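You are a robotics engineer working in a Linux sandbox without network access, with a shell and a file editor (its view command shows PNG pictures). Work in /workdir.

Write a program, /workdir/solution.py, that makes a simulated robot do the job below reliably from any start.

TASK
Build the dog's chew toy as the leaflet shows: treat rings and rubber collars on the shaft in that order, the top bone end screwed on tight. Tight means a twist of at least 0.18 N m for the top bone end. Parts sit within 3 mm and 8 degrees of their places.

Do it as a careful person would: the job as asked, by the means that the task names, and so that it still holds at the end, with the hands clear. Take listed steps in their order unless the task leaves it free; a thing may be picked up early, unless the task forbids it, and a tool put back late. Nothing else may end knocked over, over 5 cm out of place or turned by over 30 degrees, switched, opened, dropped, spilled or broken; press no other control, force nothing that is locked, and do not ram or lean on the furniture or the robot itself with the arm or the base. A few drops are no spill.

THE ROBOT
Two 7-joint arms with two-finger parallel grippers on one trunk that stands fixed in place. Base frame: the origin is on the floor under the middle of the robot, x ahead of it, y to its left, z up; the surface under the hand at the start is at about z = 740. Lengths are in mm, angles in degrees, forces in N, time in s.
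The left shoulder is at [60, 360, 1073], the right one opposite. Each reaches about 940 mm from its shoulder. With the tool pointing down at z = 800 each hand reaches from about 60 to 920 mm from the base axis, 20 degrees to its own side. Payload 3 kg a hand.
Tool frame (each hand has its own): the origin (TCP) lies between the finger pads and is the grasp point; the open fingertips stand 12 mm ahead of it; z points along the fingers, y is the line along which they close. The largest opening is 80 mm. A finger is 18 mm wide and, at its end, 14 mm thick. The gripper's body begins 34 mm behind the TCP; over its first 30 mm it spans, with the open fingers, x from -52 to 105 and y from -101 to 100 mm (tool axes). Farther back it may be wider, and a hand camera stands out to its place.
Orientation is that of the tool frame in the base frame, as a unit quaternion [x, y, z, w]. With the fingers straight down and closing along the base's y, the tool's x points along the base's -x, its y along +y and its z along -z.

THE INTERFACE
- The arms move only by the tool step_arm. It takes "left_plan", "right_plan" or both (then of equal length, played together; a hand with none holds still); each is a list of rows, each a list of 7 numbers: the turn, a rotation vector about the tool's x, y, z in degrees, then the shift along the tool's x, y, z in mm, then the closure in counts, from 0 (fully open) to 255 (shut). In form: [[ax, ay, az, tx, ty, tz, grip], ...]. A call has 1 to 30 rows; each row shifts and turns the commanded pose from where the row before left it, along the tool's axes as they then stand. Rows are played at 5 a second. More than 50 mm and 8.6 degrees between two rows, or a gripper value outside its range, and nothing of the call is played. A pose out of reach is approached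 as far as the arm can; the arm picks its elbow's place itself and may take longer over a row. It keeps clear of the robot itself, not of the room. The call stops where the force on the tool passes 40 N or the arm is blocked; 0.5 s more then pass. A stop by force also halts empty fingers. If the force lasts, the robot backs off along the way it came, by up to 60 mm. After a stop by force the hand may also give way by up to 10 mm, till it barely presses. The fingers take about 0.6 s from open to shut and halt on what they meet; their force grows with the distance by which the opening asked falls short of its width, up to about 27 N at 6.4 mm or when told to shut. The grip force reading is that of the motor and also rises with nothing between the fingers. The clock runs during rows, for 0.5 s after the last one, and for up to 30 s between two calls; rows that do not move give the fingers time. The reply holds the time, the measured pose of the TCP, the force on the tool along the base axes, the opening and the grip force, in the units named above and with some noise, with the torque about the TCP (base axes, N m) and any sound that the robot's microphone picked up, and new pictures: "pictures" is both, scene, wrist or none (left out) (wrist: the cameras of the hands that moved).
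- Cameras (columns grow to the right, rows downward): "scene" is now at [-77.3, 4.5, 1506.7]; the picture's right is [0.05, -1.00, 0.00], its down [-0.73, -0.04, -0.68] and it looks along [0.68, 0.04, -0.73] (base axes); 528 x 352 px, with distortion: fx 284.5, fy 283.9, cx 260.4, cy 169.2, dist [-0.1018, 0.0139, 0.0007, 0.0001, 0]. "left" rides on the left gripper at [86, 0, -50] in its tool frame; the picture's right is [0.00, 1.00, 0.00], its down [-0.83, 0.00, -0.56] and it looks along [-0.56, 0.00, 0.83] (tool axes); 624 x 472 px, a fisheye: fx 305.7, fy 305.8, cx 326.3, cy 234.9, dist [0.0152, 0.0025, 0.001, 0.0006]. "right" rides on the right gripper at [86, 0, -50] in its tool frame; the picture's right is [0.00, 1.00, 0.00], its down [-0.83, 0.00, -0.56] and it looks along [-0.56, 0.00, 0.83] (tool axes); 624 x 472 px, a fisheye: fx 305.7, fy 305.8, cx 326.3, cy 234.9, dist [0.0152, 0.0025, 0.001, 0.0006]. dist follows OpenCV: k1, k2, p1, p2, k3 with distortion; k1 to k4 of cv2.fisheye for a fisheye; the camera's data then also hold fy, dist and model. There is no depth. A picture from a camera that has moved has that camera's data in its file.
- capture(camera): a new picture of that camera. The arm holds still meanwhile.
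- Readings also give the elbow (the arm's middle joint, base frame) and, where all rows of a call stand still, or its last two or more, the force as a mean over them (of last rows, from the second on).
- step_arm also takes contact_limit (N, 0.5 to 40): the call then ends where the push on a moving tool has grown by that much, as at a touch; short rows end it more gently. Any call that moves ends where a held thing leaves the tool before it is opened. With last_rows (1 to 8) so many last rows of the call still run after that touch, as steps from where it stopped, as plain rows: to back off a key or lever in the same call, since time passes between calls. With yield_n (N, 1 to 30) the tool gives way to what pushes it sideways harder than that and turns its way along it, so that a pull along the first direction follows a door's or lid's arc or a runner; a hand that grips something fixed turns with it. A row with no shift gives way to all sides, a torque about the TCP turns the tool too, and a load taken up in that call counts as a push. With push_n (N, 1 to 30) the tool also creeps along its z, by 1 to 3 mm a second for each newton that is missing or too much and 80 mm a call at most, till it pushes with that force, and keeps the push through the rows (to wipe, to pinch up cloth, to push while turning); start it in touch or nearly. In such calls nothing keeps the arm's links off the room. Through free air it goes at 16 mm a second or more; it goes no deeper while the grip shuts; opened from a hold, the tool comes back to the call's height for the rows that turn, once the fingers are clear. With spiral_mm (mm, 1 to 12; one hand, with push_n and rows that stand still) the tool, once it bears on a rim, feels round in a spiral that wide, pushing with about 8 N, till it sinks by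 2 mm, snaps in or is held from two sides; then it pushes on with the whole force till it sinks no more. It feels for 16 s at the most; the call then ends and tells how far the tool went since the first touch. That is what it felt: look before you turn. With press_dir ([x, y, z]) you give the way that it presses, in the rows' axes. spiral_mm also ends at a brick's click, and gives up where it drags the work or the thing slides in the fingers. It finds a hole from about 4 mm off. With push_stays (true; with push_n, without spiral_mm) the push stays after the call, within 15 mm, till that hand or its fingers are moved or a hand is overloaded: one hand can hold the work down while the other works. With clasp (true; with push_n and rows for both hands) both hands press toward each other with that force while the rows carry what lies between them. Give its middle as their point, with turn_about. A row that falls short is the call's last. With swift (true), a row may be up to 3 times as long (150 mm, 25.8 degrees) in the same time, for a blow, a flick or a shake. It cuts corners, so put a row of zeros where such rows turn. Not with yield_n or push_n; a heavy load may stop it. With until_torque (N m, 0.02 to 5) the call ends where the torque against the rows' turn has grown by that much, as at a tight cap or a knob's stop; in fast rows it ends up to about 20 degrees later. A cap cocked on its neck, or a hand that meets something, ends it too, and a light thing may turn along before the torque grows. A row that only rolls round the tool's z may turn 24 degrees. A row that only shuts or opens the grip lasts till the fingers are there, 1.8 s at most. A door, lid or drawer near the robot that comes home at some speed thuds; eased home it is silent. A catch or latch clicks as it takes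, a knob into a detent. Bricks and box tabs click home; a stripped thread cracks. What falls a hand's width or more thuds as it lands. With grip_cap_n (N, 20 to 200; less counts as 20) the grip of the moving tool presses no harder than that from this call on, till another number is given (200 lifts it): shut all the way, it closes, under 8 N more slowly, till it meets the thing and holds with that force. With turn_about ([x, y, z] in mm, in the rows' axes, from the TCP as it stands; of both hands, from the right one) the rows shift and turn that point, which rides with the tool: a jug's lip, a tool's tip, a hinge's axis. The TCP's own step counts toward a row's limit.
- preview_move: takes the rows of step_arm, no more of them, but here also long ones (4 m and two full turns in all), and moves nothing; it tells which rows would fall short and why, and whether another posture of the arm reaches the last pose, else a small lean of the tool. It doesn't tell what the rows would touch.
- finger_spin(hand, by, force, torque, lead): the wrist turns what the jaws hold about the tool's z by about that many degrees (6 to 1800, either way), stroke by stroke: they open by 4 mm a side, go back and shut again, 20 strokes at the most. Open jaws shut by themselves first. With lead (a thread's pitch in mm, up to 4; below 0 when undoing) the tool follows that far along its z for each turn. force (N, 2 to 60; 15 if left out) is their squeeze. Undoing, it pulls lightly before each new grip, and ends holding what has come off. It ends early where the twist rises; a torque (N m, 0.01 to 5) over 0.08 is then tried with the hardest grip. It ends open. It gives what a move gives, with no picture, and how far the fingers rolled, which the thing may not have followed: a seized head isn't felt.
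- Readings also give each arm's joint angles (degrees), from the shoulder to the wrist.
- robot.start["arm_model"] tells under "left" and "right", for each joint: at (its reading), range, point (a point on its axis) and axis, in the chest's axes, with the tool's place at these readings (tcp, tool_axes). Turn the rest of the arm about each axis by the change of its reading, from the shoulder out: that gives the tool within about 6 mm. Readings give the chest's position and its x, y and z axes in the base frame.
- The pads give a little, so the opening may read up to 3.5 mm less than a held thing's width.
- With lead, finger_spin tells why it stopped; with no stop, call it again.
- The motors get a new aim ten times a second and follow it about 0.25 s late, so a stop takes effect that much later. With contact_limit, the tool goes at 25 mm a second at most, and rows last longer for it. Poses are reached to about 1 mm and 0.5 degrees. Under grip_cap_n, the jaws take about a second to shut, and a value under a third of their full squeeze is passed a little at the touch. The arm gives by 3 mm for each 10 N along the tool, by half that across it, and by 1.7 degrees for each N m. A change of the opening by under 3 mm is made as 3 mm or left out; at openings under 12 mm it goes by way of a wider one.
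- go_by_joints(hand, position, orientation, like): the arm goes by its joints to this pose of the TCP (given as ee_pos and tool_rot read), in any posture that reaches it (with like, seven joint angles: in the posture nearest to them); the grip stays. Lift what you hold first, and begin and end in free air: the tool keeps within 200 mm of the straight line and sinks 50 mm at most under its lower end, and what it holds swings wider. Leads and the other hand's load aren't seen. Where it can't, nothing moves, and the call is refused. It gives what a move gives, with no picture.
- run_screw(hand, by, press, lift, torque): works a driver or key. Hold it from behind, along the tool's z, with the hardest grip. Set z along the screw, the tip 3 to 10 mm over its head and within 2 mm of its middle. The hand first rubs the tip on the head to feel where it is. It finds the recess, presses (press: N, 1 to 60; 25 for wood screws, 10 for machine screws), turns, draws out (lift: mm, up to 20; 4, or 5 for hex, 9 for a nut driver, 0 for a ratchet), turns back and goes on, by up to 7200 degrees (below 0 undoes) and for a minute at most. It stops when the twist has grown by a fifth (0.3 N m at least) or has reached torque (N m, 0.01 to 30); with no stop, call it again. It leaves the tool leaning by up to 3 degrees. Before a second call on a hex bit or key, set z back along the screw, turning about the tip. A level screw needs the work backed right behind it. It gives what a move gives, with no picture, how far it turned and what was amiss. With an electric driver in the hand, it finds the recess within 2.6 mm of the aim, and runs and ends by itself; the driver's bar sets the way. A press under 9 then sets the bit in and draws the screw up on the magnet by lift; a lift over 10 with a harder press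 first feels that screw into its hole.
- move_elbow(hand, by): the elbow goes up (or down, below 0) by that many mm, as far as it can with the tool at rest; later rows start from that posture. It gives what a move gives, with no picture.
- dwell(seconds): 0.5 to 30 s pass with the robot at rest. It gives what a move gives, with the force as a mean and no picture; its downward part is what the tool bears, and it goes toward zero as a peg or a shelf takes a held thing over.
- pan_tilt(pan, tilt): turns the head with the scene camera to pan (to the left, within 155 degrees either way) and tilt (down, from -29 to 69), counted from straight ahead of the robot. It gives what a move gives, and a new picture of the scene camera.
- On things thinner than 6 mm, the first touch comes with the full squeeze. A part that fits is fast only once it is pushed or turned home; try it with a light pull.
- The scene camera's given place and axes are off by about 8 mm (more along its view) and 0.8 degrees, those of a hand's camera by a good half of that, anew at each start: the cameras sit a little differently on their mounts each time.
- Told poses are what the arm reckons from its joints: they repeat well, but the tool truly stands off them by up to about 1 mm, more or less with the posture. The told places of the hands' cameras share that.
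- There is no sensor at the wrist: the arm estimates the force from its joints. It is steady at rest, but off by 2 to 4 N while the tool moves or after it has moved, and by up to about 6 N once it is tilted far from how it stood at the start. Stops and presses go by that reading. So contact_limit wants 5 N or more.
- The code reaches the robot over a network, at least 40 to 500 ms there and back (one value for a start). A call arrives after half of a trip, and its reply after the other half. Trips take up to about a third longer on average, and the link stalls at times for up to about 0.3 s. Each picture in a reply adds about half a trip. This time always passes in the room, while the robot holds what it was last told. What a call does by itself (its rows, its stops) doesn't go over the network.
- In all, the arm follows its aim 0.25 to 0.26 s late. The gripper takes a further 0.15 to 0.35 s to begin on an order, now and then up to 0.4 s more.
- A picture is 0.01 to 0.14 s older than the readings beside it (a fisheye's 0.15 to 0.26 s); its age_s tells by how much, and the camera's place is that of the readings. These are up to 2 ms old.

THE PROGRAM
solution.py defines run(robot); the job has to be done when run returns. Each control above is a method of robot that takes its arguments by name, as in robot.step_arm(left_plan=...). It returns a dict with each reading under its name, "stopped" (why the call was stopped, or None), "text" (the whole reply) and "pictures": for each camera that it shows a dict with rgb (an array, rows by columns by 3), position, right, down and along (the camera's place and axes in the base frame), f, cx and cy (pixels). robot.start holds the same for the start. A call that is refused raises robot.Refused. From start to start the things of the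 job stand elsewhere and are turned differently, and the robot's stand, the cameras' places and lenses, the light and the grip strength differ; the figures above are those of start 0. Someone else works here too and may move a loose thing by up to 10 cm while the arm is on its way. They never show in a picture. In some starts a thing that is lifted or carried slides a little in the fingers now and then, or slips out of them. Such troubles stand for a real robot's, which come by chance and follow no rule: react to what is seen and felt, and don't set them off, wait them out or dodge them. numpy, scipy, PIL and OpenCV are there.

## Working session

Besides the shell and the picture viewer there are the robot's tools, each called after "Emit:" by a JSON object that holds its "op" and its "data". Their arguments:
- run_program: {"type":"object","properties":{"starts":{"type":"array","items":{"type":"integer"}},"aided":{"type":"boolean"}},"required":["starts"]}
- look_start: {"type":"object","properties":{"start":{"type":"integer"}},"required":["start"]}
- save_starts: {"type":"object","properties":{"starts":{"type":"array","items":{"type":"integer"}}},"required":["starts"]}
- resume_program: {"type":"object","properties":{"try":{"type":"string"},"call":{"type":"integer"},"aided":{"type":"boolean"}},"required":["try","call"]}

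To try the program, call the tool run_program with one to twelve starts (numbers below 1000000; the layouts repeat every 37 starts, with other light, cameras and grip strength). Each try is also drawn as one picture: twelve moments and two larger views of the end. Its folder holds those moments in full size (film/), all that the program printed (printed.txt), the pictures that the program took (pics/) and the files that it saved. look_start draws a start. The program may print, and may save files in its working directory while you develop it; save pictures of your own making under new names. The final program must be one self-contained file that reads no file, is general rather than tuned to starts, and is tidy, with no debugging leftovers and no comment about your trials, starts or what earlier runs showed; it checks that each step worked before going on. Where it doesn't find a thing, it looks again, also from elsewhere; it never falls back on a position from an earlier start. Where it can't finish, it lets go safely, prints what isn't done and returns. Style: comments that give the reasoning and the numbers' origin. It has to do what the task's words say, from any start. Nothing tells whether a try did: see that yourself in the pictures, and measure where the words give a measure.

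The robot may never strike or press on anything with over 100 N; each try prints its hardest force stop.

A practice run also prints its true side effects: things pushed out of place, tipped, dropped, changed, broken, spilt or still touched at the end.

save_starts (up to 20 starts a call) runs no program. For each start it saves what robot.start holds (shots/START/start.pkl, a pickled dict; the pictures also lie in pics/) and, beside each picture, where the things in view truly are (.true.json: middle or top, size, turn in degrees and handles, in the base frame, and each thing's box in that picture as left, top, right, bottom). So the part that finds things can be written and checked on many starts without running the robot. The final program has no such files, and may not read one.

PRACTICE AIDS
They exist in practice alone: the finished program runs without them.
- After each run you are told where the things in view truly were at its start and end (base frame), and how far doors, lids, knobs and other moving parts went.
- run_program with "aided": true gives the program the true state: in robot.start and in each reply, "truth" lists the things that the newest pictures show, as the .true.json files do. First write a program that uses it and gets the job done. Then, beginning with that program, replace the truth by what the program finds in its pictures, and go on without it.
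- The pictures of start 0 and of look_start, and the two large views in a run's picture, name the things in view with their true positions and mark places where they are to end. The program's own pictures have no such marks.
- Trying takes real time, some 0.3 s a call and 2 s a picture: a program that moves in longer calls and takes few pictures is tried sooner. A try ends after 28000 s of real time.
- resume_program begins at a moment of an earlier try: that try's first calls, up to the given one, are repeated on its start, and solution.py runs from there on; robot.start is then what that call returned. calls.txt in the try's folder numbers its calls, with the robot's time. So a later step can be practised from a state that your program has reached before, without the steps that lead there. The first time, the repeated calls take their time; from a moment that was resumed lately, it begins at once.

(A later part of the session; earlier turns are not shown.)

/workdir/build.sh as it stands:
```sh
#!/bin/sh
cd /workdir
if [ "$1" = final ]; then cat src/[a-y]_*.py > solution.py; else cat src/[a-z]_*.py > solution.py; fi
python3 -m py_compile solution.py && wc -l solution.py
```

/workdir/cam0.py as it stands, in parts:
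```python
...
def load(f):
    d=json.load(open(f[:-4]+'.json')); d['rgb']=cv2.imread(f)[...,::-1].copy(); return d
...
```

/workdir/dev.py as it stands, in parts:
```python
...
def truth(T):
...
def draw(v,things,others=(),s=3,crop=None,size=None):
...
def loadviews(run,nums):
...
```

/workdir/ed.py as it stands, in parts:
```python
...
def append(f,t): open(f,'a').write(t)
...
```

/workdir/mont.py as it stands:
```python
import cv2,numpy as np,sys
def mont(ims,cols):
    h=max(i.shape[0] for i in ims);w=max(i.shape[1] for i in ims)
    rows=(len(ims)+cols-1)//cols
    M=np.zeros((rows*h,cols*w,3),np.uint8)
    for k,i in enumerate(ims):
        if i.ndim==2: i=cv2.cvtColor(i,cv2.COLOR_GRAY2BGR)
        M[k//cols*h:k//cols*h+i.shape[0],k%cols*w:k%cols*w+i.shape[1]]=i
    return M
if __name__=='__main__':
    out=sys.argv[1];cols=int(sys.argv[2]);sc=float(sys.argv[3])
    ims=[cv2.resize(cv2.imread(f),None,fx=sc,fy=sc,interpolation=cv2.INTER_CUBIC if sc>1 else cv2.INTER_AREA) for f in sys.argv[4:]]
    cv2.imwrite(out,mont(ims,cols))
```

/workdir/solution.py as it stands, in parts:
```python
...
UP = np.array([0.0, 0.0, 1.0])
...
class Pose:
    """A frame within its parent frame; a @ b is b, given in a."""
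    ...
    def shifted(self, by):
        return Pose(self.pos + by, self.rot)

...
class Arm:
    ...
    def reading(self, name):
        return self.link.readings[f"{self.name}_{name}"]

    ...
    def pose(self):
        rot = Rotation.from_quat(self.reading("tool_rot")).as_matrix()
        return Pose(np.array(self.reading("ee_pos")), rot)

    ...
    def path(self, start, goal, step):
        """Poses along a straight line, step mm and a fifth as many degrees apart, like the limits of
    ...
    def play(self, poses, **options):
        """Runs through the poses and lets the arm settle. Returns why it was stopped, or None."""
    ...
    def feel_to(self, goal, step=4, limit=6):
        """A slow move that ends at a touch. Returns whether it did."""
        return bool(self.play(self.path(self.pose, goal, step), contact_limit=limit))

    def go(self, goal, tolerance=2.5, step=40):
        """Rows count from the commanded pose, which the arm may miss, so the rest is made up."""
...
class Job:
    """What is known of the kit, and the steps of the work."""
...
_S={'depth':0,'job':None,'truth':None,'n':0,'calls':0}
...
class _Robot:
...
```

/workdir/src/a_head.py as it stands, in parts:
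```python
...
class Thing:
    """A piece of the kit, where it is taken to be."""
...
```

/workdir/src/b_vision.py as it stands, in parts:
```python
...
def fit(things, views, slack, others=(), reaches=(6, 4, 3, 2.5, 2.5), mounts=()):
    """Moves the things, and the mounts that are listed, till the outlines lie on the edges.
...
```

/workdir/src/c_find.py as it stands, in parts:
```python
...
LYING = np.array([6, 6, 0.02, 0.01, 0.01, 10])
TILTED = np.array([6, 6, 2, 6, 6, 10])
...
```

View /workdir/v/m.png

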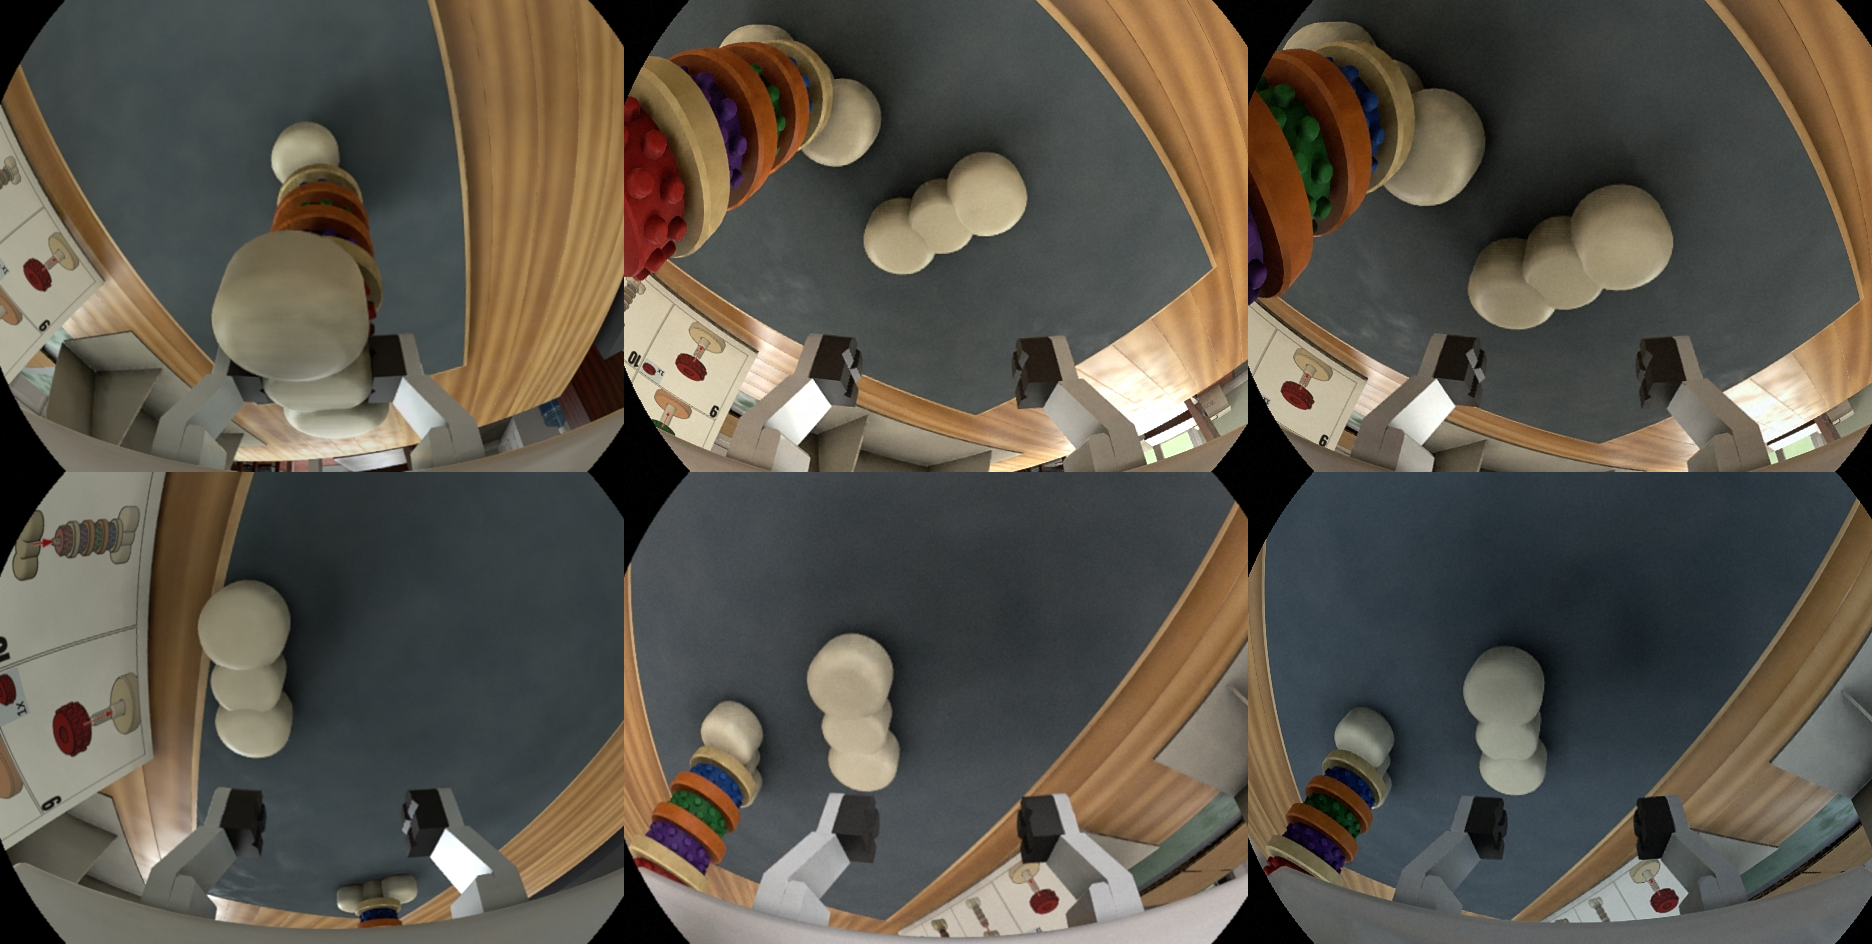

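```bash
cd /workdir; sed -n 560,582p runs/032_start160/log.txt | cut -c1-200; grep -n -E "drag|top@.*q0|take " runs/032_start160/log.txt | tail -22 | cut -c1-200; echo; sed -n 596,608p runs/032_start428/log.txt | cut -c1-200; echo; sed -n 600,760p runs/032_start273/log.txt | grep -v -E "travel|->  q|survey" | cut -c1-200
```

```text
 466.8 c298          ->  q[-60, -32, 38, 150, 22, 58, -39] sw21 
 466.8 c299        right.travel [821.5 -39.9 862. ] y28.2 t16.0
 473.3 c302          ->  q[12, 61, 17, 62, -17, 44, 1] sw-17 
 473.3 c303        confirm top@[816.8 -42.4 752. ] y108.2 t0.0 v51 [17]
 473.3 c303          search top@[816.  -43.2 752. ] y108.4 t0.0 [v51] 0.93
 473.3 c303          -> 1.19 top@[816.  -43.2 752. ] y108.4 t0.0 err[-0.  -0.2 -0. ] yaw0.4 
 474.6 c305        confirm top@[816.  -43.2 752. ] y108.4 t0.0 v52 [17]
 474.6 c305          search top@[815.  -44.1 752. ] y108.7 t0.0 [v52] 0.54
 474.6 c305          -> 1.58 top@[815.  -44.1 752. ] y108.7 t0.0 err[-1.  -1.1 -0. ] yaw0.7 
 474.6 c305        -> True  
 474.6 c305      drag right top@[815.  -44.1 752. ] y108.7 t0.0 grip(c71 gap0 [ 0.9 -5.3 40. ] y-80.0 t16.0)
 474.6 c305        right.set_fingers 0
 477.4 c306          ->  [821.2 -40.3 822.2] y28.3 t16.3 F[-1.3, 0.9, 1.9] M[0.18, -0.09, -0.11] gap0.0 gf22.1 q[13, 64, 16, 61, -18, 41, 1] sw-18 w-39 
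 478.4 c307        right.feel_to [819.7 -41.5 790. ] y28.7 t16.0 step=1.20 limit=5
 478.4 c308          STOP stopped in row 9 (right hand): the force on the tool changed by as much as was asked; the commanded pose now lies on the row's line, as far along as the tool got
 480.9 c308          -> True [820.2 -41.8 792.4] y28.4 t16.2 F[-2.3, 2.4, 3.0] M[-0.14, -0.08, -0.04] gap0.0 gf22.1 q[13, 68, 15, 59, -18, 39, 1] sw-17 w-39 
 484.5 c310      approach right top@[770. -44. 752.] y108.7 t0.0 grip(c0 gap48.0 [ 0.   0.  18.5] y-0.0 t0.0)
 484.5 c311        right.travel [770.  -44.  840.5] y108.7 t0.0
 490.8 c314          ->  q[9, 62, 26, 59, -26, 63, -74] sw-27 
 490.8 c315        confirm top@[770. -44. 752.] y108.7 t0.0 v53 [17]
 490.8 c315          search top@[784.6 -36.2 752. ] y38.3 t0.0 [v53] 0.26
 490.8 c315          !! the top bone end is not where it was
 490.8 c315        !! the top bone end is not where it was
504:                    top@[816.8 -42.4 752. ] y108.2 t0.0 q0.89 err[0.8 0.6 0. ] yaw0.2 cpu5
518: 433.7 c277    take left red@[ 629.9 -163.   752. ] y0.0 t0.0 grip(c0 gap56.0 [ 0.   0.  13.5] y-40.0 t0.0)
570: 474.6 c305      drag right top@[815.  -44.1 752. ] y108.7 t0.0 grip(c71 gap0 [ 0.9 -5.3 40. ] y-80.0 t16.0)
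606:                    top@[813.5 -42.3 752. ] y106.9 t0.0 q0.87 err[ 0.5 -0.3  0. ] yaw-0.1 cpu7
622: 540.9 c337      drag right top@[810.3 -42.8 752. ] y107.3 t0.0 grip(c65 gap0 [ 1.2 -6.7 39.4] y-80.0 t10.0)
658:                    top@[809.3 -41.4 752. ] y104.9 t0.0 q0.93 err[ 0.3  0.6 -0. ] yaw-0.1 cpu6
673: 603.1 c368      drag right top@[806.4 -42.  752. ] y105.5 t0.0 grip(c65 gap0 [ 1.2 -6.7 39.4] y-80.0 t10.0)
709:                    top@[797.2 -34.9 752. ] y103.8 t0.0 q0.89 err[ 0.2  0.1 -0. ] yaw-0.2 cpu6
724: 666.3 c399      drag right top@[795.4 -35.3 752. ] y103.8 t0.0 grip(c65 gap0 [ 1.2 -6.7 39.4] y-80.0 t10.0)
760:                    top@[794.2 -34.1 752. ] y103.2 t0.0 q0.90 err[ 0.2 -0.1 -0. ] yaw0.2 cpu6
776: 731.9 c431      drag right top@[793.2 -34.6 752. ] y103.2 t0.0 grip(c65 gap0 [ 1.2 -6.7 39.4] y-80.0 t10.0)
792: 749.5 c443      take right top@[766.2 -35.4 752. ] y102.8 t0.0 grip(c0 gap48.0 [ 0.   0.  18.5] y-0.0 t0.0)
823: 787.4 c466      take left top@[752.   -1.4 752. ] y26.8 t0.0 grip(c0 gap48.0 [ 0.   0.  18.5] y-0.0 t0.0)
883: 834.9 c494      take left top@[638.  185.2 882.1] y-18.1 t0.0 grip(c0 gap48.0 [ 0.   0.  18.5] y-0.0 t0.0)
907: 860.2 c507      take left top@[639.2 185.  881.3] y-18.1 t0.0 grip(c0 gap48.0 [ 0.   0.  18.5] y-0.0 t0.0)
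931: 885.7 c520      take left top@[639.6 185.9 879.8] y-17.9 t0.0 grip(c0 gap48.0 [ 0.   0.  18.5] y-0.0 t0.0)
955: 911.4 c533      take left top@[639.7 185.5 878.5] y-18.2 t0.0 grip(c0 gap48.0 [ 0.   0.  18.5] y-0.0 t0.0)
979: 936.9 c546      take left top@[640.9 184.9 877.5] y-18.3 t0.0 grip(c0 gap48.0 [ 0.   0.  18.5] y-0.0 t0.0)
1003: 962.4 c559      take left top@[641.1 185.2 876.4] y-18.3 t0.0 grip(c0 gap48.0 [ 0.   0.  18.5] y-0.0 t0.0)
1027: 986.9 c572      take left top@[641.1 186.1 875.4] y31.7 t0.0 grip(c0 gap48.0 [ 0.   0.  18.5] y-0.0 t0.0)
1051:1011.6 c585      take left top@[641.8 186.5 874.4] y81.5 t0.0 grip(c0 gap48.0 [ 0.   0.  18.5] y-0.0 t0.0)
1075:1031.5 c598      take left top@[643.3 185.7 874.2] y-44.4 t0.0 grip(c0 gap48.0 [ 0.   0.  18.5] y-0.0 t0.0)

 490.0 c314  screw_on
 490.0 c314    fetch top
 490.0 c314      approach right top@[642.4  41.  752. ] y163.4 t0.0 grip(c55 gap0 [ 0.  0. 38.] y-120.0 t0.0)
 490.0 c315        right.travel [642.4  41.  860. ] y43.4 t0.0
 493.6 c317          ->  q[24, 43, 12, 88, -11, 50, -3] sw-9 
 493.6 c318        confirm top@[642.4  41.  752. ] y163.4 t0.0 v53 [17]
 493.6 c318          search top@[642.3  40.7 752. ] y163.7 t0.0 [v53] 0.64
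 493.6 c318          -> 0.50 top@[642.3  40.7 752. ] y163.7 t0.0 err[-0.7 -0.3 -0. ] yaw0.7 
 495.0 c320        confirm top@[642.3  40.7 752. ] y163.7 t0.0 v54 [17]
 495.0 c320          search top@[638.3  39.1 752. ] y167.0 t0.0 [v54] 0.38
 495.0 c320          !! the top bone end is not where it was
 495.0 c320        !! the top bone end is not where it was
 495.0 c320      !! the top bone end is not where it was

 564.2 c314        confirm top@[714.4   3.4 752. ] y113.9 t0.0 v57 [17]
 564.2 c314          search top@[713.9   4.  752. ] y114.0 t0.0 [v57] 0.94
 564.2 c314          -> 0.77 top@[713.9   4.  752. ] y114.0 t0.0 err[-0.1 -0.  -0. ] yaw-0.0 
 566.0 c316        confirm top@[713.9   4.  752. ] y114.0 t0.0 v58 [17]
 566.0 c316          search top@[714.1   4.3 752. ] y114.0 t0.0 [v58] 0.92
 566.0 c316          -> 0.43 top@[714.1   4.3 752. ] y114.0 t0.0 err[ 0.1  0.3 -0. ] yaw0.0 
 566.0 c316        -> True  
 566.0 c316      drag left top@[714.1   4.3 752. ] y114.0 t0.0 grip(c55 gap0 [ 0.  0. 38.] y-120.0 t0.0)
 566.0 c316        left.set_fingers 0
 569.4 c317          ->  [714.2   4.  820.4] y-6.0 t0.4 F[1.0, -0.9, 1.9] M[0.06, 0.07, 0.0] gap0.0 gf33.5 q[15, 55, 19, 74, -19, 54, 32] sw-18 w68 
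 570.6 c318        left.feel_to [714.1   4.3 788. ] y-6.0 t0.0 step=1.20 limit=5
 570.6 c319          STOP stopped in row 10 (left hand): the force on the tool changed by as much as was asked; the commanded pose now lies on the row's line, as far along as the tool got
 573.7 c319          -> True [715.3   4.1 790.5] y-6.0 t0.1 F[0.1, -3.2, 1.4] M[0.18, -0.06, 0.02] gap0.0 gf33.0 q[16, 58, 18, 72, -20, 52, 32] sw-18 w68 
 578.0 c321      approach left top@[757.1  47.  752. ] y114.0 t0.0 grip(c0 gap48.0 [ 0.   0.  18.5] y180.0 t0.0)
 584.0 c326        confirm top@[757.1  47.  752. ] y114.0 t0.0 v59 [17]
 584.0 c326          search top@[743.   31.2 752. ] y148.2 t0.0 [v59] 0.38
 584.0 c326          !! the top bone end is not where it was
 584.0 c326        !! the top bone end is not where it was
 584.0 c326      !! the top bone end is not where it was
 584.0 c326    !! the top bone end is not where it was
 584.0 c326  stand_back
 584.0 c326  look_around 1
 617.4 c341      -> [6]  
 617.4 c341    locate [6]
 617.4 c341      -> True count 8 
                    shaft@[638.  -58.8 752. ] y88.7 t0.0 q0.83 err[ 0.   0.2 -0. ] yaw-0.3
                    top@[730.6  20.4 752. ] y112.6 t0.0 q0.90 err[ 0.6 -0.6 -0. ] yaw-0.4 cpu6
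 617.4 c341  screw_on
 617.4 c341    fetch top
 617.4 c341      approach left top@[730.6  20.4 752. ] y112.6 t0.0 grip(c55 gap0 [ 0.  0. 38.] y-120.0 t0.0)
 632.5 c346        confirm top@[730.6  20.4 752. ] y112.6 t0.0 v66 [17]
 632.5 c346          search top@[730.5  20.7 752. ] y112.7 t0.0 [v66] 0.95
 632.5 c346          -> 0.39 top@[730.5  20.7 752. ] y112.7 t0.0 err[ 0.5 -0.3 -0. ] yaw-0.3 
 634.3 c348        confirm top@[730.5  20.7 752. ] y112.7 t0.0 v67 [17]
 634.3 c348          search top@[730.2  20.8 752. ] y112.8 t0.0 [v67] 0.92
 634.3 c348          -> 0.38 top@[730.2  20.8 752. ] y112.8 t0.0 err[ 0.2 -0.2 -0. ] yaw-0.2 
 634.3 c348        -> True  
 634.3 c348      drag left top@[730.2  20.8 752. ] y112.8 t0.0 grip(c55 gap0 [ 0.  0. 38.] y-120.0 t0.0)
 634.3 c348        left.set_fingers 0
 637.7 c349          ->  [730.   20.6 820.5] y-7.6 t0.2 F[1.6, -2.2, -0.2] M[0.22, 0.13, -0.04] gap0.0 gf28.0 q[4, 61, 35, 70, -36, 59, 35] sw-35 w64 
 638.9 c350        left.feel_to [730.2  20.8 788. ] y-7.2 t0.0 step=1.20 limit=5
 638.9 c351          STOP stopped in row 10 (left hand): the force on the tool changed by as much as was asked; the commanded pose now lies on the row's line, as far along as the tool got
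 641.6 c351          -> True [731.   21.2 790.3] y-7.1 t0.2 F[-0.7, -2.1, 2.0] M[0.15, -0.04, -0.01] gap0.0 gf28.1 q[5, 64, 34, 69, -36, 57, 36] sw-34 w65 
 646.3 c354      approach left top@[757.9  32.2 752. ] y112.8 t0.0 grip(c0 gap48.0 [ 0.   0.  18.5] y180.0 t0.0)
 652.3 c359        confirm top@[757.9  32.2 752. ] y112.8 t0.0 v68 [17]
 652.3 c359          search top@[739.9  24.7 752. ] y124.5 t0.0 [v68] 0.44
 652.3 c359          -> 28.95 top@[739.9  24.7 752. ] y124.5 t0.0 err[ 5.9  2.7 -0. ] yaw12.5 
 652.3 c359        -> False  
 652.3 c359      approach left top@[739.9  24.7 752. ] y124.5 t0.0 grip(c55 gap0 [ 0.  0. 38.] y-140.0 t0.0)
 664.6 c365        confirm top@[739.9  24.7 752. ] y124.5 t0.0 v69 [17]
 664.6 c365          search top@[734.7  22.2 752. ] y112.1 t0.0 [v69] 0.95
 664.6 c365          -> 15.61 top@[734.7  22.2 752. ] y112.1 t0.0 err[ 0.7  0.2 -0. ] yaw0.1 
 664.6 c365        -> False  
 664.6 c365      approach left top@[734.7  22.2 752. ] y112.1 t0.0 grip(c55 gap0 [ 0.  0. 38.] y-120.0 t0.0)
 678.0 c372        confirm top@[734.7  22.2 752. ] y112.1 t0.0 v70 [17]
 678.0 c372          search top@[734.4  22.1 752. ] y112.1 t0.0 [v70] 0.94
 678.0 c372          -> 0.41 top@[734.4  22.1 752. ] y112.1 t0.0 err[ 0.4  0.1 -0. ] yaw0.1 
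 679.9 c374        confirm top@[734.4  22.1 752. ] y112.1 t0.0 v71 [17]
 679.9 c374          search top@[734.4  22.1 752. ] y112.2 t0.0 [v71] 0.93
 679.9 c374          -> 0.09 top@[734.4  22.1 752. ] y112.2 t0.0 err[ 0.4  0.1 -0. ] yaw0.2 
 679.9 c374        -> True  
 679.9 c374      drag left top@[734.4  22.1 752. ] y112.2 t0.0 grip(c55 gap0 [ 0.  0. 38.] y-120.0 t0.0)
 679.9 c374        left.set_fingers 0
 683.3 c375          ->  [734.1  22.7 820.2] y-8.3 t0.4 F[0.4, -2.0, -0.2] M[0.05, 0.04, -0.01] gap0.0 gf33.0 q[1, 64, 41, 69, -42, 62, 36] sw-40 w63 
 684.5 c376        left.feel_to [734.4  22.1 788. ] y-7.8 t0.0 step=1.20 limit=5
 684.5 c377          STOP stopped in row 10 (left hand): the force on the tool changed by as much as was asked; the commanded pose now lies on the row's line, as far along as the tool got
 687.3 c377          -> True [734.4  22.5 790.6] y-7.7 t0.2 F[1.2, -1.3, 1.3] M[0.06, 0.15, -0.03] gap0.0 gf33.2 q[2, 67, 39, 67, -42, 60, 36] sw-41 w64 
 687.3 c378        STOP stopped in row 5 (left hand): the force on the tool passed its limit at 40 N (the readings are from after the stop); the commanded pose is now the measured one
 690.3 c379      approach left top@[750.5  23.1 752. ] y112.2 t0.0 grip(c0 gap48.0 [ 0.   0.  18.5] y180.0 t0.0)
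 696.3 c384        confirm top@[750.5  23.1 752. ] y112.2 t0.0 v72 [17]
 696.3 c384          search top@[739.6  17.9 752. ] y111.5 t0.0 [v72] 0.96
 696.3 c384          -> 12.60 top@[739.6  17.9 752. ] y111.5 t0.0 err[ 0.6 -0.1 -0. ] yaw-0.5 
 696.3 c384        -> False  
 696.3 c384      approach left top@[739.6  17.9 752. ] y111.5 t0.0 grip(c55 gap0 [ 0.  0. 38.] y-120.0 t0.0)
 703.4 c387        JOINTS left [-26.7, -25.6, 5.4, 151.3, 2.9, 54.2, -23.5]
 716.0 c392        confirm top@[739.6  17.9 752. ] y111.5 t0.0 v73 [17]
 716.0 c392          search top@[739.7  18.1 752. ] y111.5 t0.0 [v73] 0.94
 716.0 c392          -> 0.29 top@[739.7  18.1 752. ] y111.5 t0.0 err[ 0.7  0.1 -0. ] yaw-0.5 
 718.0 c394        confirm top@[739.7  18.1 752. ] y111.5 t0.0 v74 [17]
 718.0 c394          search top@[739.3  18.2 752. ] y111.7 t0.0 [v74] 0.93
 718.0 c394          -> 0.55 top@[739.3  18.2 752. ] y111.7 t0.0 err[ 0.3  0.2 -0. ] yaw-0.3 
 718.0 c394        -> True  
 718.0 c394      drag left top@[739.3  18.2 752. ] y111.7 t0.0 grip(c55 gap0 [ 0.  0. 38.] y-120.0 t0.0)
 718.0 c394        left.set_fingers 0
 721.4 c395          ->  [739.7  18.2 819.6] y-8.6 t0.3 F[1.3, -2.9, 0.6] M[0.23, 0.11, 0.01] gap0.0 gf33.4 q[13, 59, 21, 68, -22, 57, 28] sw-21 w63 
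 722.6 c396        left.feel_to [739.3  18.2 788. ] y-8.3 t0.0 step=1.20 limit=5
 722.6 c397          STOP stopped in row 10 (left hand): the force on the tool changed by as much as was asked; the commanded pose now lies on the row's line, as far along as the tool got
 725.4 c397          -> True [739.2  18.1 790.5] y-8.1 t0.3 F[-0.4, -1.9, 2.1] M[0.09, -0.13, 0.02] gap0.0 gf34.2 q[14, 62, 20, 66, -22, 56, 28] sw-21 w64 
 730.1 c400      approach left top@[767.7  29.4 752. ] y111.7 t0.0 grip(c0 gap48.0 [ 0.   0.  18.5] y180.0 t0.0)
 736.0 c405        confirm top@[767.7  29.4 752. ] y111.7 t0.0 v75 [17]
 736.0 c405          search top@[752.2  24.8 752. ] y134.7 t0.0 [v75] 0.4
 736.0 c405          !! the top bone end is not where it was
 736.0 c405        !! the top bone end is not where it was
 736.0 c405      !! the top bone end is not where it was
 736.0 c405    !! the top bone end is not where it was
 736.0 c405  stand_back
 736.0 c405  look_around 2
 773.4 c420      -> [6]  
 773.4 c420    locate [6]
 773.4 c420      -> True count 8 
```

```bash
cd /workdir; cat ev2.py; grep -h -A14 " drag " runs/02[0-4]*/log.txt runs/03*/log.txt | grep -E " drag |approach|-> [0-9.]+ [a-z]+@|!! the" | cut -c1-150 | awk '/ drag /{print ""; print; n=0; next} n<2{print; n++}' | head -120
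```

```text
# compact view of setbacks: the lines before each distinct one
import sys,re
for run in sys.argv[2:]:
    L=open(run+'/log.txt').read().split('\n'); print('==',run); last=None; seen={}
    for i,l in enumerate(L):
        if 'MESS' in l or 'STOP' in l and 'changed by as much' not in l or 'Error' in l: print(re.sub(r'\s+',' ',l)[:110])
        if '!!' in l:
            m=l.split('!!')[1]
            if m==last: continue
            last=m; seen[m]=seen.get(m,0)+1
            if seen[m]>2: continue
            for k in L[max(0,i-int(sys.argv[1])):i+1]: print('   ',re.sub(r'\s+',' ',k)[:170])
        else: last=None

  64.7 c21     drag left top@[814.1  -0.7 752. ] y110.9 t0.0 grip(c71 gap0 [-4.1 -3.4 40. ] y-140.0 t16.0)
  76.7 c27     approach left top@[762.4  51.4 752. ] y110.9 t0.0 grip(c0 gap48.0 [ 0.   0.  18.5] y180.0 t0.0)
  81.7 c32         -> 8.04 top@[767.1  48.3 752. ] y114.6 t0.0 err[ 0.1  0.3 -0. ] yaw-0.4 

  70.5 c21     drag right top@[712.3   3.9 752. ] y113.9 t0.0 grip(c55 gap0 [ 0.  0. 38.] y-100.0 t0.0)
  82.3 c27     approach left top@[712.7  34.8 752. ] y113.9 t0.0 grip(c0 gap48.0 [ 0.   0.  18.5] y180.0 t0.0)
  93.8 c33         -> 2.86 top@[714.1  32.3 752. ] y113.8 t0.0 err[ 0.1 -0.7 -0. ] yaw-0.2 

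  60.8 c20     drag left top@[807.1 184.  752. ] y99.4 t0.0 grip(c55 gap0 [ 0.  0. 38.] y-120.0 t0.0)
  72.8 c26     approach left top@[766.5 167.4 752. ] y99.4 t0.0 grip(c0 gap48.0 [ 0.   0.  18.5] y180.0 t0.0)
  78.6 c31         -> 9.70 top@[775.3 169.1 752. ] y100.4 t0.0 err[ 0.3  0.1 -0. ] yaw0.4 

 269.1 c125    drag left top@[642.1  41.7 752. ] y163.3 t0.0 grip(c55 gap0 [ 0. -0. 38.] y160.0 t0.0)
 280.5 c131    approach left top@[621.1  61.5 752. ] y163.3 t0.0 grip(c0 gap48.0 [ 0.   0.  18.5] y180.0 t0.0)
 285.1 c136        -> 0.56 top@[620.9  61.1 752. ] y163.3 t0.0 err[-1.1  0.1 -0. ] yaw0.3 

1012.2 c517      drag right top@[679.3  63.1 752. ] y1.6 t0.0 grip(c55 gap0 [-0. -0. 38.] y40.0 t0.0)
1023.7 c523      approach left top@[708.7  64.1 752. ] y1.6 t0.0 grip(c0 gap48.0 [ 0.   0.  18.5] y-0.0 t0.0)
1036.9 c531          -> 4.39 top@[704.5  63.5 752. ] y1.2 t0.0 err[ 0.5 -0.5 -0. ] yaw0.2 

 479.9 c298      drag left top@[842.2 128.  752. ] y88.9 t0.0 grip(c65 gap0 [-1.2 -6.7 39.4] y-100.0 t10.0)
 491.6 c304      approach left top@[811.4 158.9 752. ] y88.9 t0.0 grip(c0 gap48.0 [ 0.   0.  18.5] y180.0 t0.0)
 498.0 c309          -> 2.89 top@[812.1 159.  752. ] y91.7 t0.0 err[-0.9 -1.  -0. ] yaw-0.3 

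 481.1 c316      drag left top@[802.8 100.1 752. ] y93.3 t0.0 grip(c55 gap0 [ 0.  0. 38.] y-120.0 t0.0)
 491.3 c321      approach left top@[771.9 131.5 752. ] y93.3 t0.0 grip(c0 gap48.0 [ 0.   0.  18.5] y180.0 t0.0)
 496.6 c326          -> 9.73 top@[778.6 124.7 752. ] y93.1 t0.0 err[ 0.6  0.7 -0. ] yaw0.1 

 689.1 c195      drag left top@[713.8   3.3 752. ] y114.0 t0.0 grip(c55 gap0 [ 0.  0. 38.] y-120.0 t0.0)
 700.6 c200      approach left top@[757.5  45.9 752. ] y114.0 t0.0 grip(c0 gap48.0 [ 0.   0.  18.5] y180.0 t0.0)
 706.6 c205          -> 43.14 top@[742.   31.5 752. ] y141.7 t0.0 err[12.   8.5 -0. ] yaw32.7 

 412.0 c262      drag right top@[806.  -64.2 752. ] y67.3 t0.0 grip(c65 gap0 [ 5.2 -4.4 39.4] y-40.0 t10.0)
 423.1 c268      approach right top@[765.6 -47.6 752. ] y67.3 t0.0 grip(c0 gap48.0 [ 0.   0.  18.5] y-0.0 t0.0)
 428.0 c273          -> 4.86 top@[770.  -49.1 752. ] y67.5 t0.0 err[-1.  -0.1 -0. ] yaw-0.5 

 602.7 c322      drag left top@[653.6  84.5 752. ] y1.9 t0.0 grip(c55 gap0 [ 0.  0. 38.] y-140.0 t0.0)
 616.3 c328      approach left top@[712.   83.4 752. ] y1.9 t0.0 grip(c0 gap48.0 [ 0.   0.  18.5] y-0.0 t0.0)
 624.6 c333          -> 2.14 top@[709.9  83.5 752. ] y1.9 t0.0 err[-0.1  0.5  0. ] yaw-0.1 

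 474.6 c305      drag right top@[815.  -44.1 752. ] y108.7 t0.0 grip(c71 gap0 [ 0.9 -5.3 40. ] y-80.0 t16.0)
 484.5 c310      approach right top@[770. -44. 752.] y108.7 t0.0 grip(c0 gap48.0 [ 0.   0.  18.5] y-0.0 t0.0)
 490.8 c315          !! the top bone end is not where it was

 540.9 c337      drag right top@[810.3 -42.8 752. ] y107.3 t0.0 grip(c65 gap0 [ 1.2 -6.7 39.4] y-80.0 t10.0)
 550.6 c342      approach right top@[764.6 -42.5 752. ] y107.3 t0.0 grip(c0 gap48.0 [ 0.   0.  18.5] y-0.0 t0.0)
 556.7 c347          !! the top bone end is not where it was

 603.1 c368      drag right top@[806.4 -42.  752. ] y105.5 t0.0 grip(c65 gap0 [ 1.2 -6.7 39.4] y-80.0 t10.0)
 613.3 c373      approach right top@[764.5 -24.1 752. ] y105.5 t0.0 grip(c0 gap48.0 [ 0.   0.  18.5] y-0.0 t0.0)
 619.9 c378          !! the top bone end is not where it was

 666.3 c399      drag right top@[795.4 -35.3 752. ] y103.8 t0.0 grip(c65 gap0 [ 1.2 -6.7 39.4] y-80.0 t10.0)
 675.6 c404      approach right top@[765.2 -34.9 752. ] y103.8 t0.0 grip(c0 gap48.0 [ 0.   0.  18.5] y-0.0 t0.0)
 681.7 c409          !! the top bone end is not where it was

 731.9 c431      drag right top@[793.2 -34.6 752. ] y103.2 t0.0 grip(c65 gap0 [ 1.2 -6.7 39.4] y-80.0 t10.0)
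 742.1 c436      approach right top@[763.8 -34.4 752. ] y103.2 t0.0 grip(c0 gap48.0 [ 0.   0.  18.5] y-0.0 t0.0)
 748.2 c441          -> 3.13 top@[766.5 -34.7 752. ] y102.7 t0.0 err[-0.5 -0.7 -0. ] yaw-0.3 

 490.2 c283      drag left top@[714.3   3.9 752. ] y114.0 t0.0 grip(c55 gap0 [ 0.  0. 38.] y-120.0 t0.0)
 501.4 c288      approach left top@[757.7  46.6 752. ] y114.0 t0.0 grip(c0 gap48.0 [ 0.   0.  18.5] y180.0 t0.0)
 507.4 c293          !! the top bone end is not where it was

 559.5 c316      drag right top@[717.4  15.4 752. ] y112.3 t0.0 grip(c55 gap0 [ 0.  0. 38.] y-100.0 t0.0)
 571.6 c322      approach left top@[717.9  59.9 752. ] y112.3 t0.0 grip(c0 gap48.0 [ 0.   0.  18.5] y180.0 t0.0)
 583.0 c328          -> 6.68 top@[717.1  53.3 752. ] y112.2 t0.0 err[-0.9  0.3  0. ] yaw0.2 

 536.0 c276      drag left top@[713.1   3.8 752. ] y114.1 t0.0 grip(c55 gap0 [ 0.  0. 38.] y-120.0 t0.0)
 550.1 c282      approach left top@[754.8  45.4 752. ] y114.1 t0.0 grip(c0 gap48.0 [ 0.   0.  18.5] y180.0 t0.0)
 556.7 c287          -> 10.46 top@[748.9  37.5 752. ] y113.3 t0.0 err[-0.1 -0.5  0. ] yaw0.3 

 566.0 c316      drag left top@[714.1   4.3 752. ] y114.0 t0.0 grip(c55 gap0 [ 0.  0. 38.] y-120.0 t0.0)
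 578.0 c321      approach left top@[757.1  47.  752. ] y114.0 t0.0 grip(c0 gap48.0 [ 0.   0.  18.5] y180.0 t0.0)
 584.0 c326          !! the top bone end is not where it was

 634.3 c348      drag left top@[730.2  20.8 752. ] y112.8 t0.0 grip(c55 gap0 [ 0.  0. 38.] y-120.0 t0.0)
 646.3 c354      approach left top@[757.9  32.2 752. ] y112.8 t0.0 grip(c0 gap48.0 [ 0.   0.  18.5] y180.0 t0.0)
 652.3 c359          -> 28.95 top@[739.9  24.7 752. ] y124.5 t0.0 err[ 5.9  2.7 -0. ] yaw12.5 

 679.9 c374      drag left top@[734.4  22.1 752. ] y112.2 t0.0 grip(c55 gap0 [ 0.  0. 38.] y-120.0 t0.0)
 690.3 c379      approach left top@[750.5  23.1 752. ] y112.2 t0.0 grip(c0 gap48.0 [ 0.   0.  18.5] y180.0 t0.0)
 696.3 c384          -> 12.60 top@[739.6  17.9 752. ] y111.5 t0.0 err[ 0.6 -0.1 -0. ] yaw-0.5 

 718.0 c394      drag left top@[739.3  18.2 752. ] y111.7 t0.0 grip(c55 gap0 [ 0.  0. 38.] y-120.0 t0.0)
 730.1 c400      approach left top@[767.7  29.4 752. ] y111.7 t0.0 grip(c0 gap48.0 [ 0.   0.  18.5] y180.0 t0.0)
 736.0 c405          !! the top bone end is not where it was

 791.2 c427      drag left top@[743.   19.4 752. ] y112.1 t0.0 grip(c55 gap0 [ 0.  0. 38.] y-120.0 t0.0)
 801.7 c432      approach left top@[763.4  39.  752. ] y112.1 t0.0 grip(c0 gap48.0 [ 0.   0.  18.5] y180.0 t0.0)
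 807.6 c437          -> 6.79 top@[759.6  34.8 752. ] y110.5 t0.0 err[ 0.6  0.8 -0. ] yaw-0.5 

 539.9 c342      drag right top@[641.8  40.3 752. ] y163.4 t0.0 grip(c55 gap0 [ 0.  0. 38.] y-120.0 t0.0)
 551.0 c348      approach left top@[665.1  94.3 752. ] y163.4 t0.0 grip(c0 gap48.0 [ 0.   0.  18.5] y180.0 t0.0)
 562.8 c355          -> 2.93 top@[664.3  91.5 752. ] y163.5 t0.0 err[ 0.3  0.5 -0. ] yaw-0.5 
```

```bash
cd /workdir; cat > exp_drag.py <<'E'

def run(robot):
    import pickle,glob
    r=_Robot(robot); now=robot.start; r.start=pickle.load(open(f'/workdir/shots/{_N}/start.pkl','rb'))
    job=Job(r); job.link.readings=now; _S['job']=job
    arm=[a for a in job.arms if a.name==_ARM][0]; arm.opening=0
    def where():
        T=r.capture(camera=arm.name)['truth']; t=[t for t in T if t['name']=='top bone end'][0]; return np.array(t['centre'],float),t['yaw']
    rot=arm.pose.rot; arm.go(arm.pose.shifted(30*UP)); p,y=where(); off=np.array(_OFF)
    for k,(push,step) in enumerate(_TRIALS):
        way=np.array(_WAY)*(-1)**k
        tool=Pose(p+13*UP+off,rot)
        arm.go(tool.shifted(8*UP)); arm.feel_to(tool.shifted(-2*UP),step=1.2,limit=5); start=arm.pose
        st=arm.play(arm.path(start,start.shifted(way),step),push_n=push,press_dir=(-UP@start.rot).tolist())
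        s=f"push {push} step {step} hand {arm.pose.pos-start.pos} F{arm.reading('contact_force')} {st and st[:40]}"
        arm.go(arm.pose.shifted(30*UP)); q,z=where(); print(s,'top',q-p,z-y); p,y=q,z
E
./build.sh; (echo "_N=14;_ARM='left';_OFF=[0,0,12];_WAY=[30.,30,0];_TRIALS=[(5,6),(5,6),(8,6),(8,6),(12,6),(12,6),(8,3),(8,3),(5,3),(5,3),(12,3),(12,3)]"; cat exp_drag.py) >> solution.py
```

```text
1873 solution.py
```

Emit:
{"op": "resume_program", "data": {"try": "032_start273", "call": 319, "aided": true}}

```text
start 273: the program ran to its end; ended at 689 s after 70 calls; force stops 1, the hardest at 40 N; side effects: none; picture: runs/033_start273/film.png
truly, at the start (base frame, mm): bone shaft middle [638.0, -59.0, 819.0], turned -91.0 degrees; rawhide ring middle [819.0, -66.0, 756.0], turned -144.0 degrees; blue rubber collar middle [546.0, 58.0, 759.0], turned 22.0 degrees; sweet potato ring middle [665.0, 143.0, 756.0], turned -57.0 degrees; green rubber collar middle [559.0, -332.0, 759.0], turned -4.0 degrees; sweet potato ring middle [529.0, -73.0, 756.0], turned -58.0 degrees; purple rubber collar middle [572.0, -144.0, 759.0], turned -91.0 degrees; rawhide ring middle [800.0, 88.0, 756.0], turned 73.0 degrees; red rubber collar middle [783.0, -230.0, 759.0], turned 90.0 degrees; top bone end middle [714.0, 4.0, 765.0], turned -66.0 degrees; chew toy parts board middle [688.0, -60.0, 746.0], turned -91.0 degrees
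truly, at the end (base frame, mm): bone shaft middle [638.0, -59.0, 819.0], turned -91.0 degrees; rawhide ring middle [637.0, -59.0, 782.0], turned -150.0 degrees; blue rubber collar middle [638.0, -59.0, 794.0], turned 25.0 degrees; sweet potato ring middle [638.0, -59.0, 830.0], turned -52.0 degrees; green rubber collar middle [638.0, -59.0, 818.0], turned 10.0 degrees; sweet potato ring middle [638.0, -59.0, 806.0], turned -34.0 degrees; purple rubber collar middle [638.0, -59.0, 842.0], turned -93.0 degrees; rawhide ring middle [638.0, -59.0, 854.0], turned 80.0 degrees; red rubber collar middle [637.0, -59.0, 866.0], turned 90.0 degrees; top bone end middle [697.0, -30.0, 765.0], turned -71.0 degrees; chew toy parts board middle [688.0, -60.0, 746.0], turned -91.0 degrees; chew toy leaflet middle [986.0, -261.0, 873.0], turned -93.0 degrees
truly, parts that move: brown carton back top flap turns from 90 (shut) to 0 (open) degrees: 0 at the start, 0 to 0 on the way, 0 at the end; brown carton front top flap turns from 90 (shut) to 0 (open) degrees: 0 at the start, 0 to 0 on the way, 0 at the end
push 5 step 6 hand [29.6 30.3 -3.2] F[-0.7, -0.9, 1.8] None top [4. 3. 0.] -2.0
push 5 step 6 hand [-29.7 -30.1   0.1] F[0.5, -0.1, 7.0] None top [-27. -27.   0.] 0.0
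push 8 step 6 hand [30.5 30.3 -0.1] F[-1.3, -2.3, 8.4] None top [26. 25.  0.] -1.0
push 8 step 6 hand [-29.1 -30.8   0.1] F[1.9, -3.6, 8.8] None top [-28. -29.   0.] 0.0
push 12 step 6 hand [31.1 30.3 -0.2] F[-2.3, -1.1, 14.1] None top [30. 29.  0.] -1.0
push 12 step 6 hand [-12.  -12.8   0.2] F[-0.1, -1.2, 0.6] stopped in row 6 (left hand): the force  top [-10. -14.   0.] 1.0
push 8 step 3 hand [29.3 27.7  0.1] F[-3.7, -4.7, 8.9] None top [29. 26.  0.] 1.0
push 8 step 3 hand [-29.8 -31.2  -0.4] F[1.3, -1.7, 5.7] None top [-25. -27.   0.] 0.0
push 5 step 3 hand [31.8 28.8  0. ] F[-0.6, -4.7, 5.4] None top [10. 10.  0.] -2.0
push 5 step 3 hand [-29.7 -30.4   0. ] F[0.9, 0.3, 6.1] None top [-26. -26.   0.] 0.0
push 12 step 3 hand [28.8 26.5 -0.2] F[-6.4, -6.4, 12.7] None top [28. 25.  0.] 0.0
push 12 step 3 hand [-29.7 -30.7   0.1] F[0.1, -2.0, 13.3] None top [-28. -29.   0.] -1.0
```

```bash
cd /workdir; cat > a_.py <<'E'
from dev import *
ims=[]
for run,n in (('runs/032_start428',53),('runs/032_start428',54),('runs/032_start160',52),('runs/032_start113',58)):
    v=loadviews(run,[n])[0]; T=truth(v.truth); t=[t for t in T if t.key=='top'][0]
    print(t.pose.pos,t.pose.yaw,v.tool.pos,v.tool.yaw,v.mount.shift,v.mount.twist,v.gap)
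    ims.append(draw(v,[t],crop=30,size=450))
    u=Thing('top',t.pose); fit([u],[v],LYING); print(u.pose.pos,u.pose.yaw,u.quality)
    u=Thing('top',t.pose); fit([u],[v],TILTED); print(u.pose.pos,u.pose.yaw,u.pose.tilt,u.quality)
cv2.imwrite('v/m.png',np.hstack(ims))
E
python3 a_.py; grep -n "capture" -A1 runs/032_start428/calls.txt | sed -n 150,164p
```

```text
[643.  41. 752.] -17.0 [642.5  41.  859.6] 43.32604037999709 [-5.33  3.94 10.56] [-0.1  -0.38 -0.45] 50.2
[642.33  40.74 752.  ] -16.292512879442736 0.6387823104858399
[642.7   42.09 749.01] -16.032884514211208 0.5001938698675797 0.9610504150390625
[643.  41. 752.] -17.0 [642.7  40.4 819.8] 43.68803674314808 [-5.33  3.94 10.56] [-0.1  -0.38 -0.45] 50.2
[642.15  39.73 752.  ] -16.31261573288109 0.31996545871766674
[642.72  41.79 748.22] -16.25378725397166 0.9770714159895659 0.9332722896287421
[816. -43. 752.] 108.0 [821.1 -40.8 822.1] 28.320111523490937 [-2.97 -1.91 -1.32] [ 0.23 -0.34 -0.19] 49.9
[815.04 -44.08 751.99] 108.69747302227724 0.5436544030662475
[816.55 -43.67 750.44] 108.36918385433063 1.1505232501900815 0.8575535595901613
[636.23 -69.   889.  ] -93.00045614916728 [636.3 -69.  907.1] 72.84360589361381 [0.02 2.76 1.61] [-0.44  0.19  0.31] 32.4
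[635.92 -69.91 889.  ] -92.30823530889701 0.8178440485245142
[636.07 -69.67 888.68] -92.57864798918301 0.3550925038142361 0.8608964364739913
330:330 514.7 s capture
331-331 520.1 s step_arm
332:332 520.2 s capture
333-333 523.6 s step_arm
334:334 523.7 s capture
335-335 532.3 s step_arm
--
340:340 538.6 s capture
341-341 539.9 s step_arm
342:342 540.0 s capture
343-343 542.9 s step_arm
--
355:355 562.9 s capture
356-356 564.2 s step_arm
357:357 564.2 s capture
```

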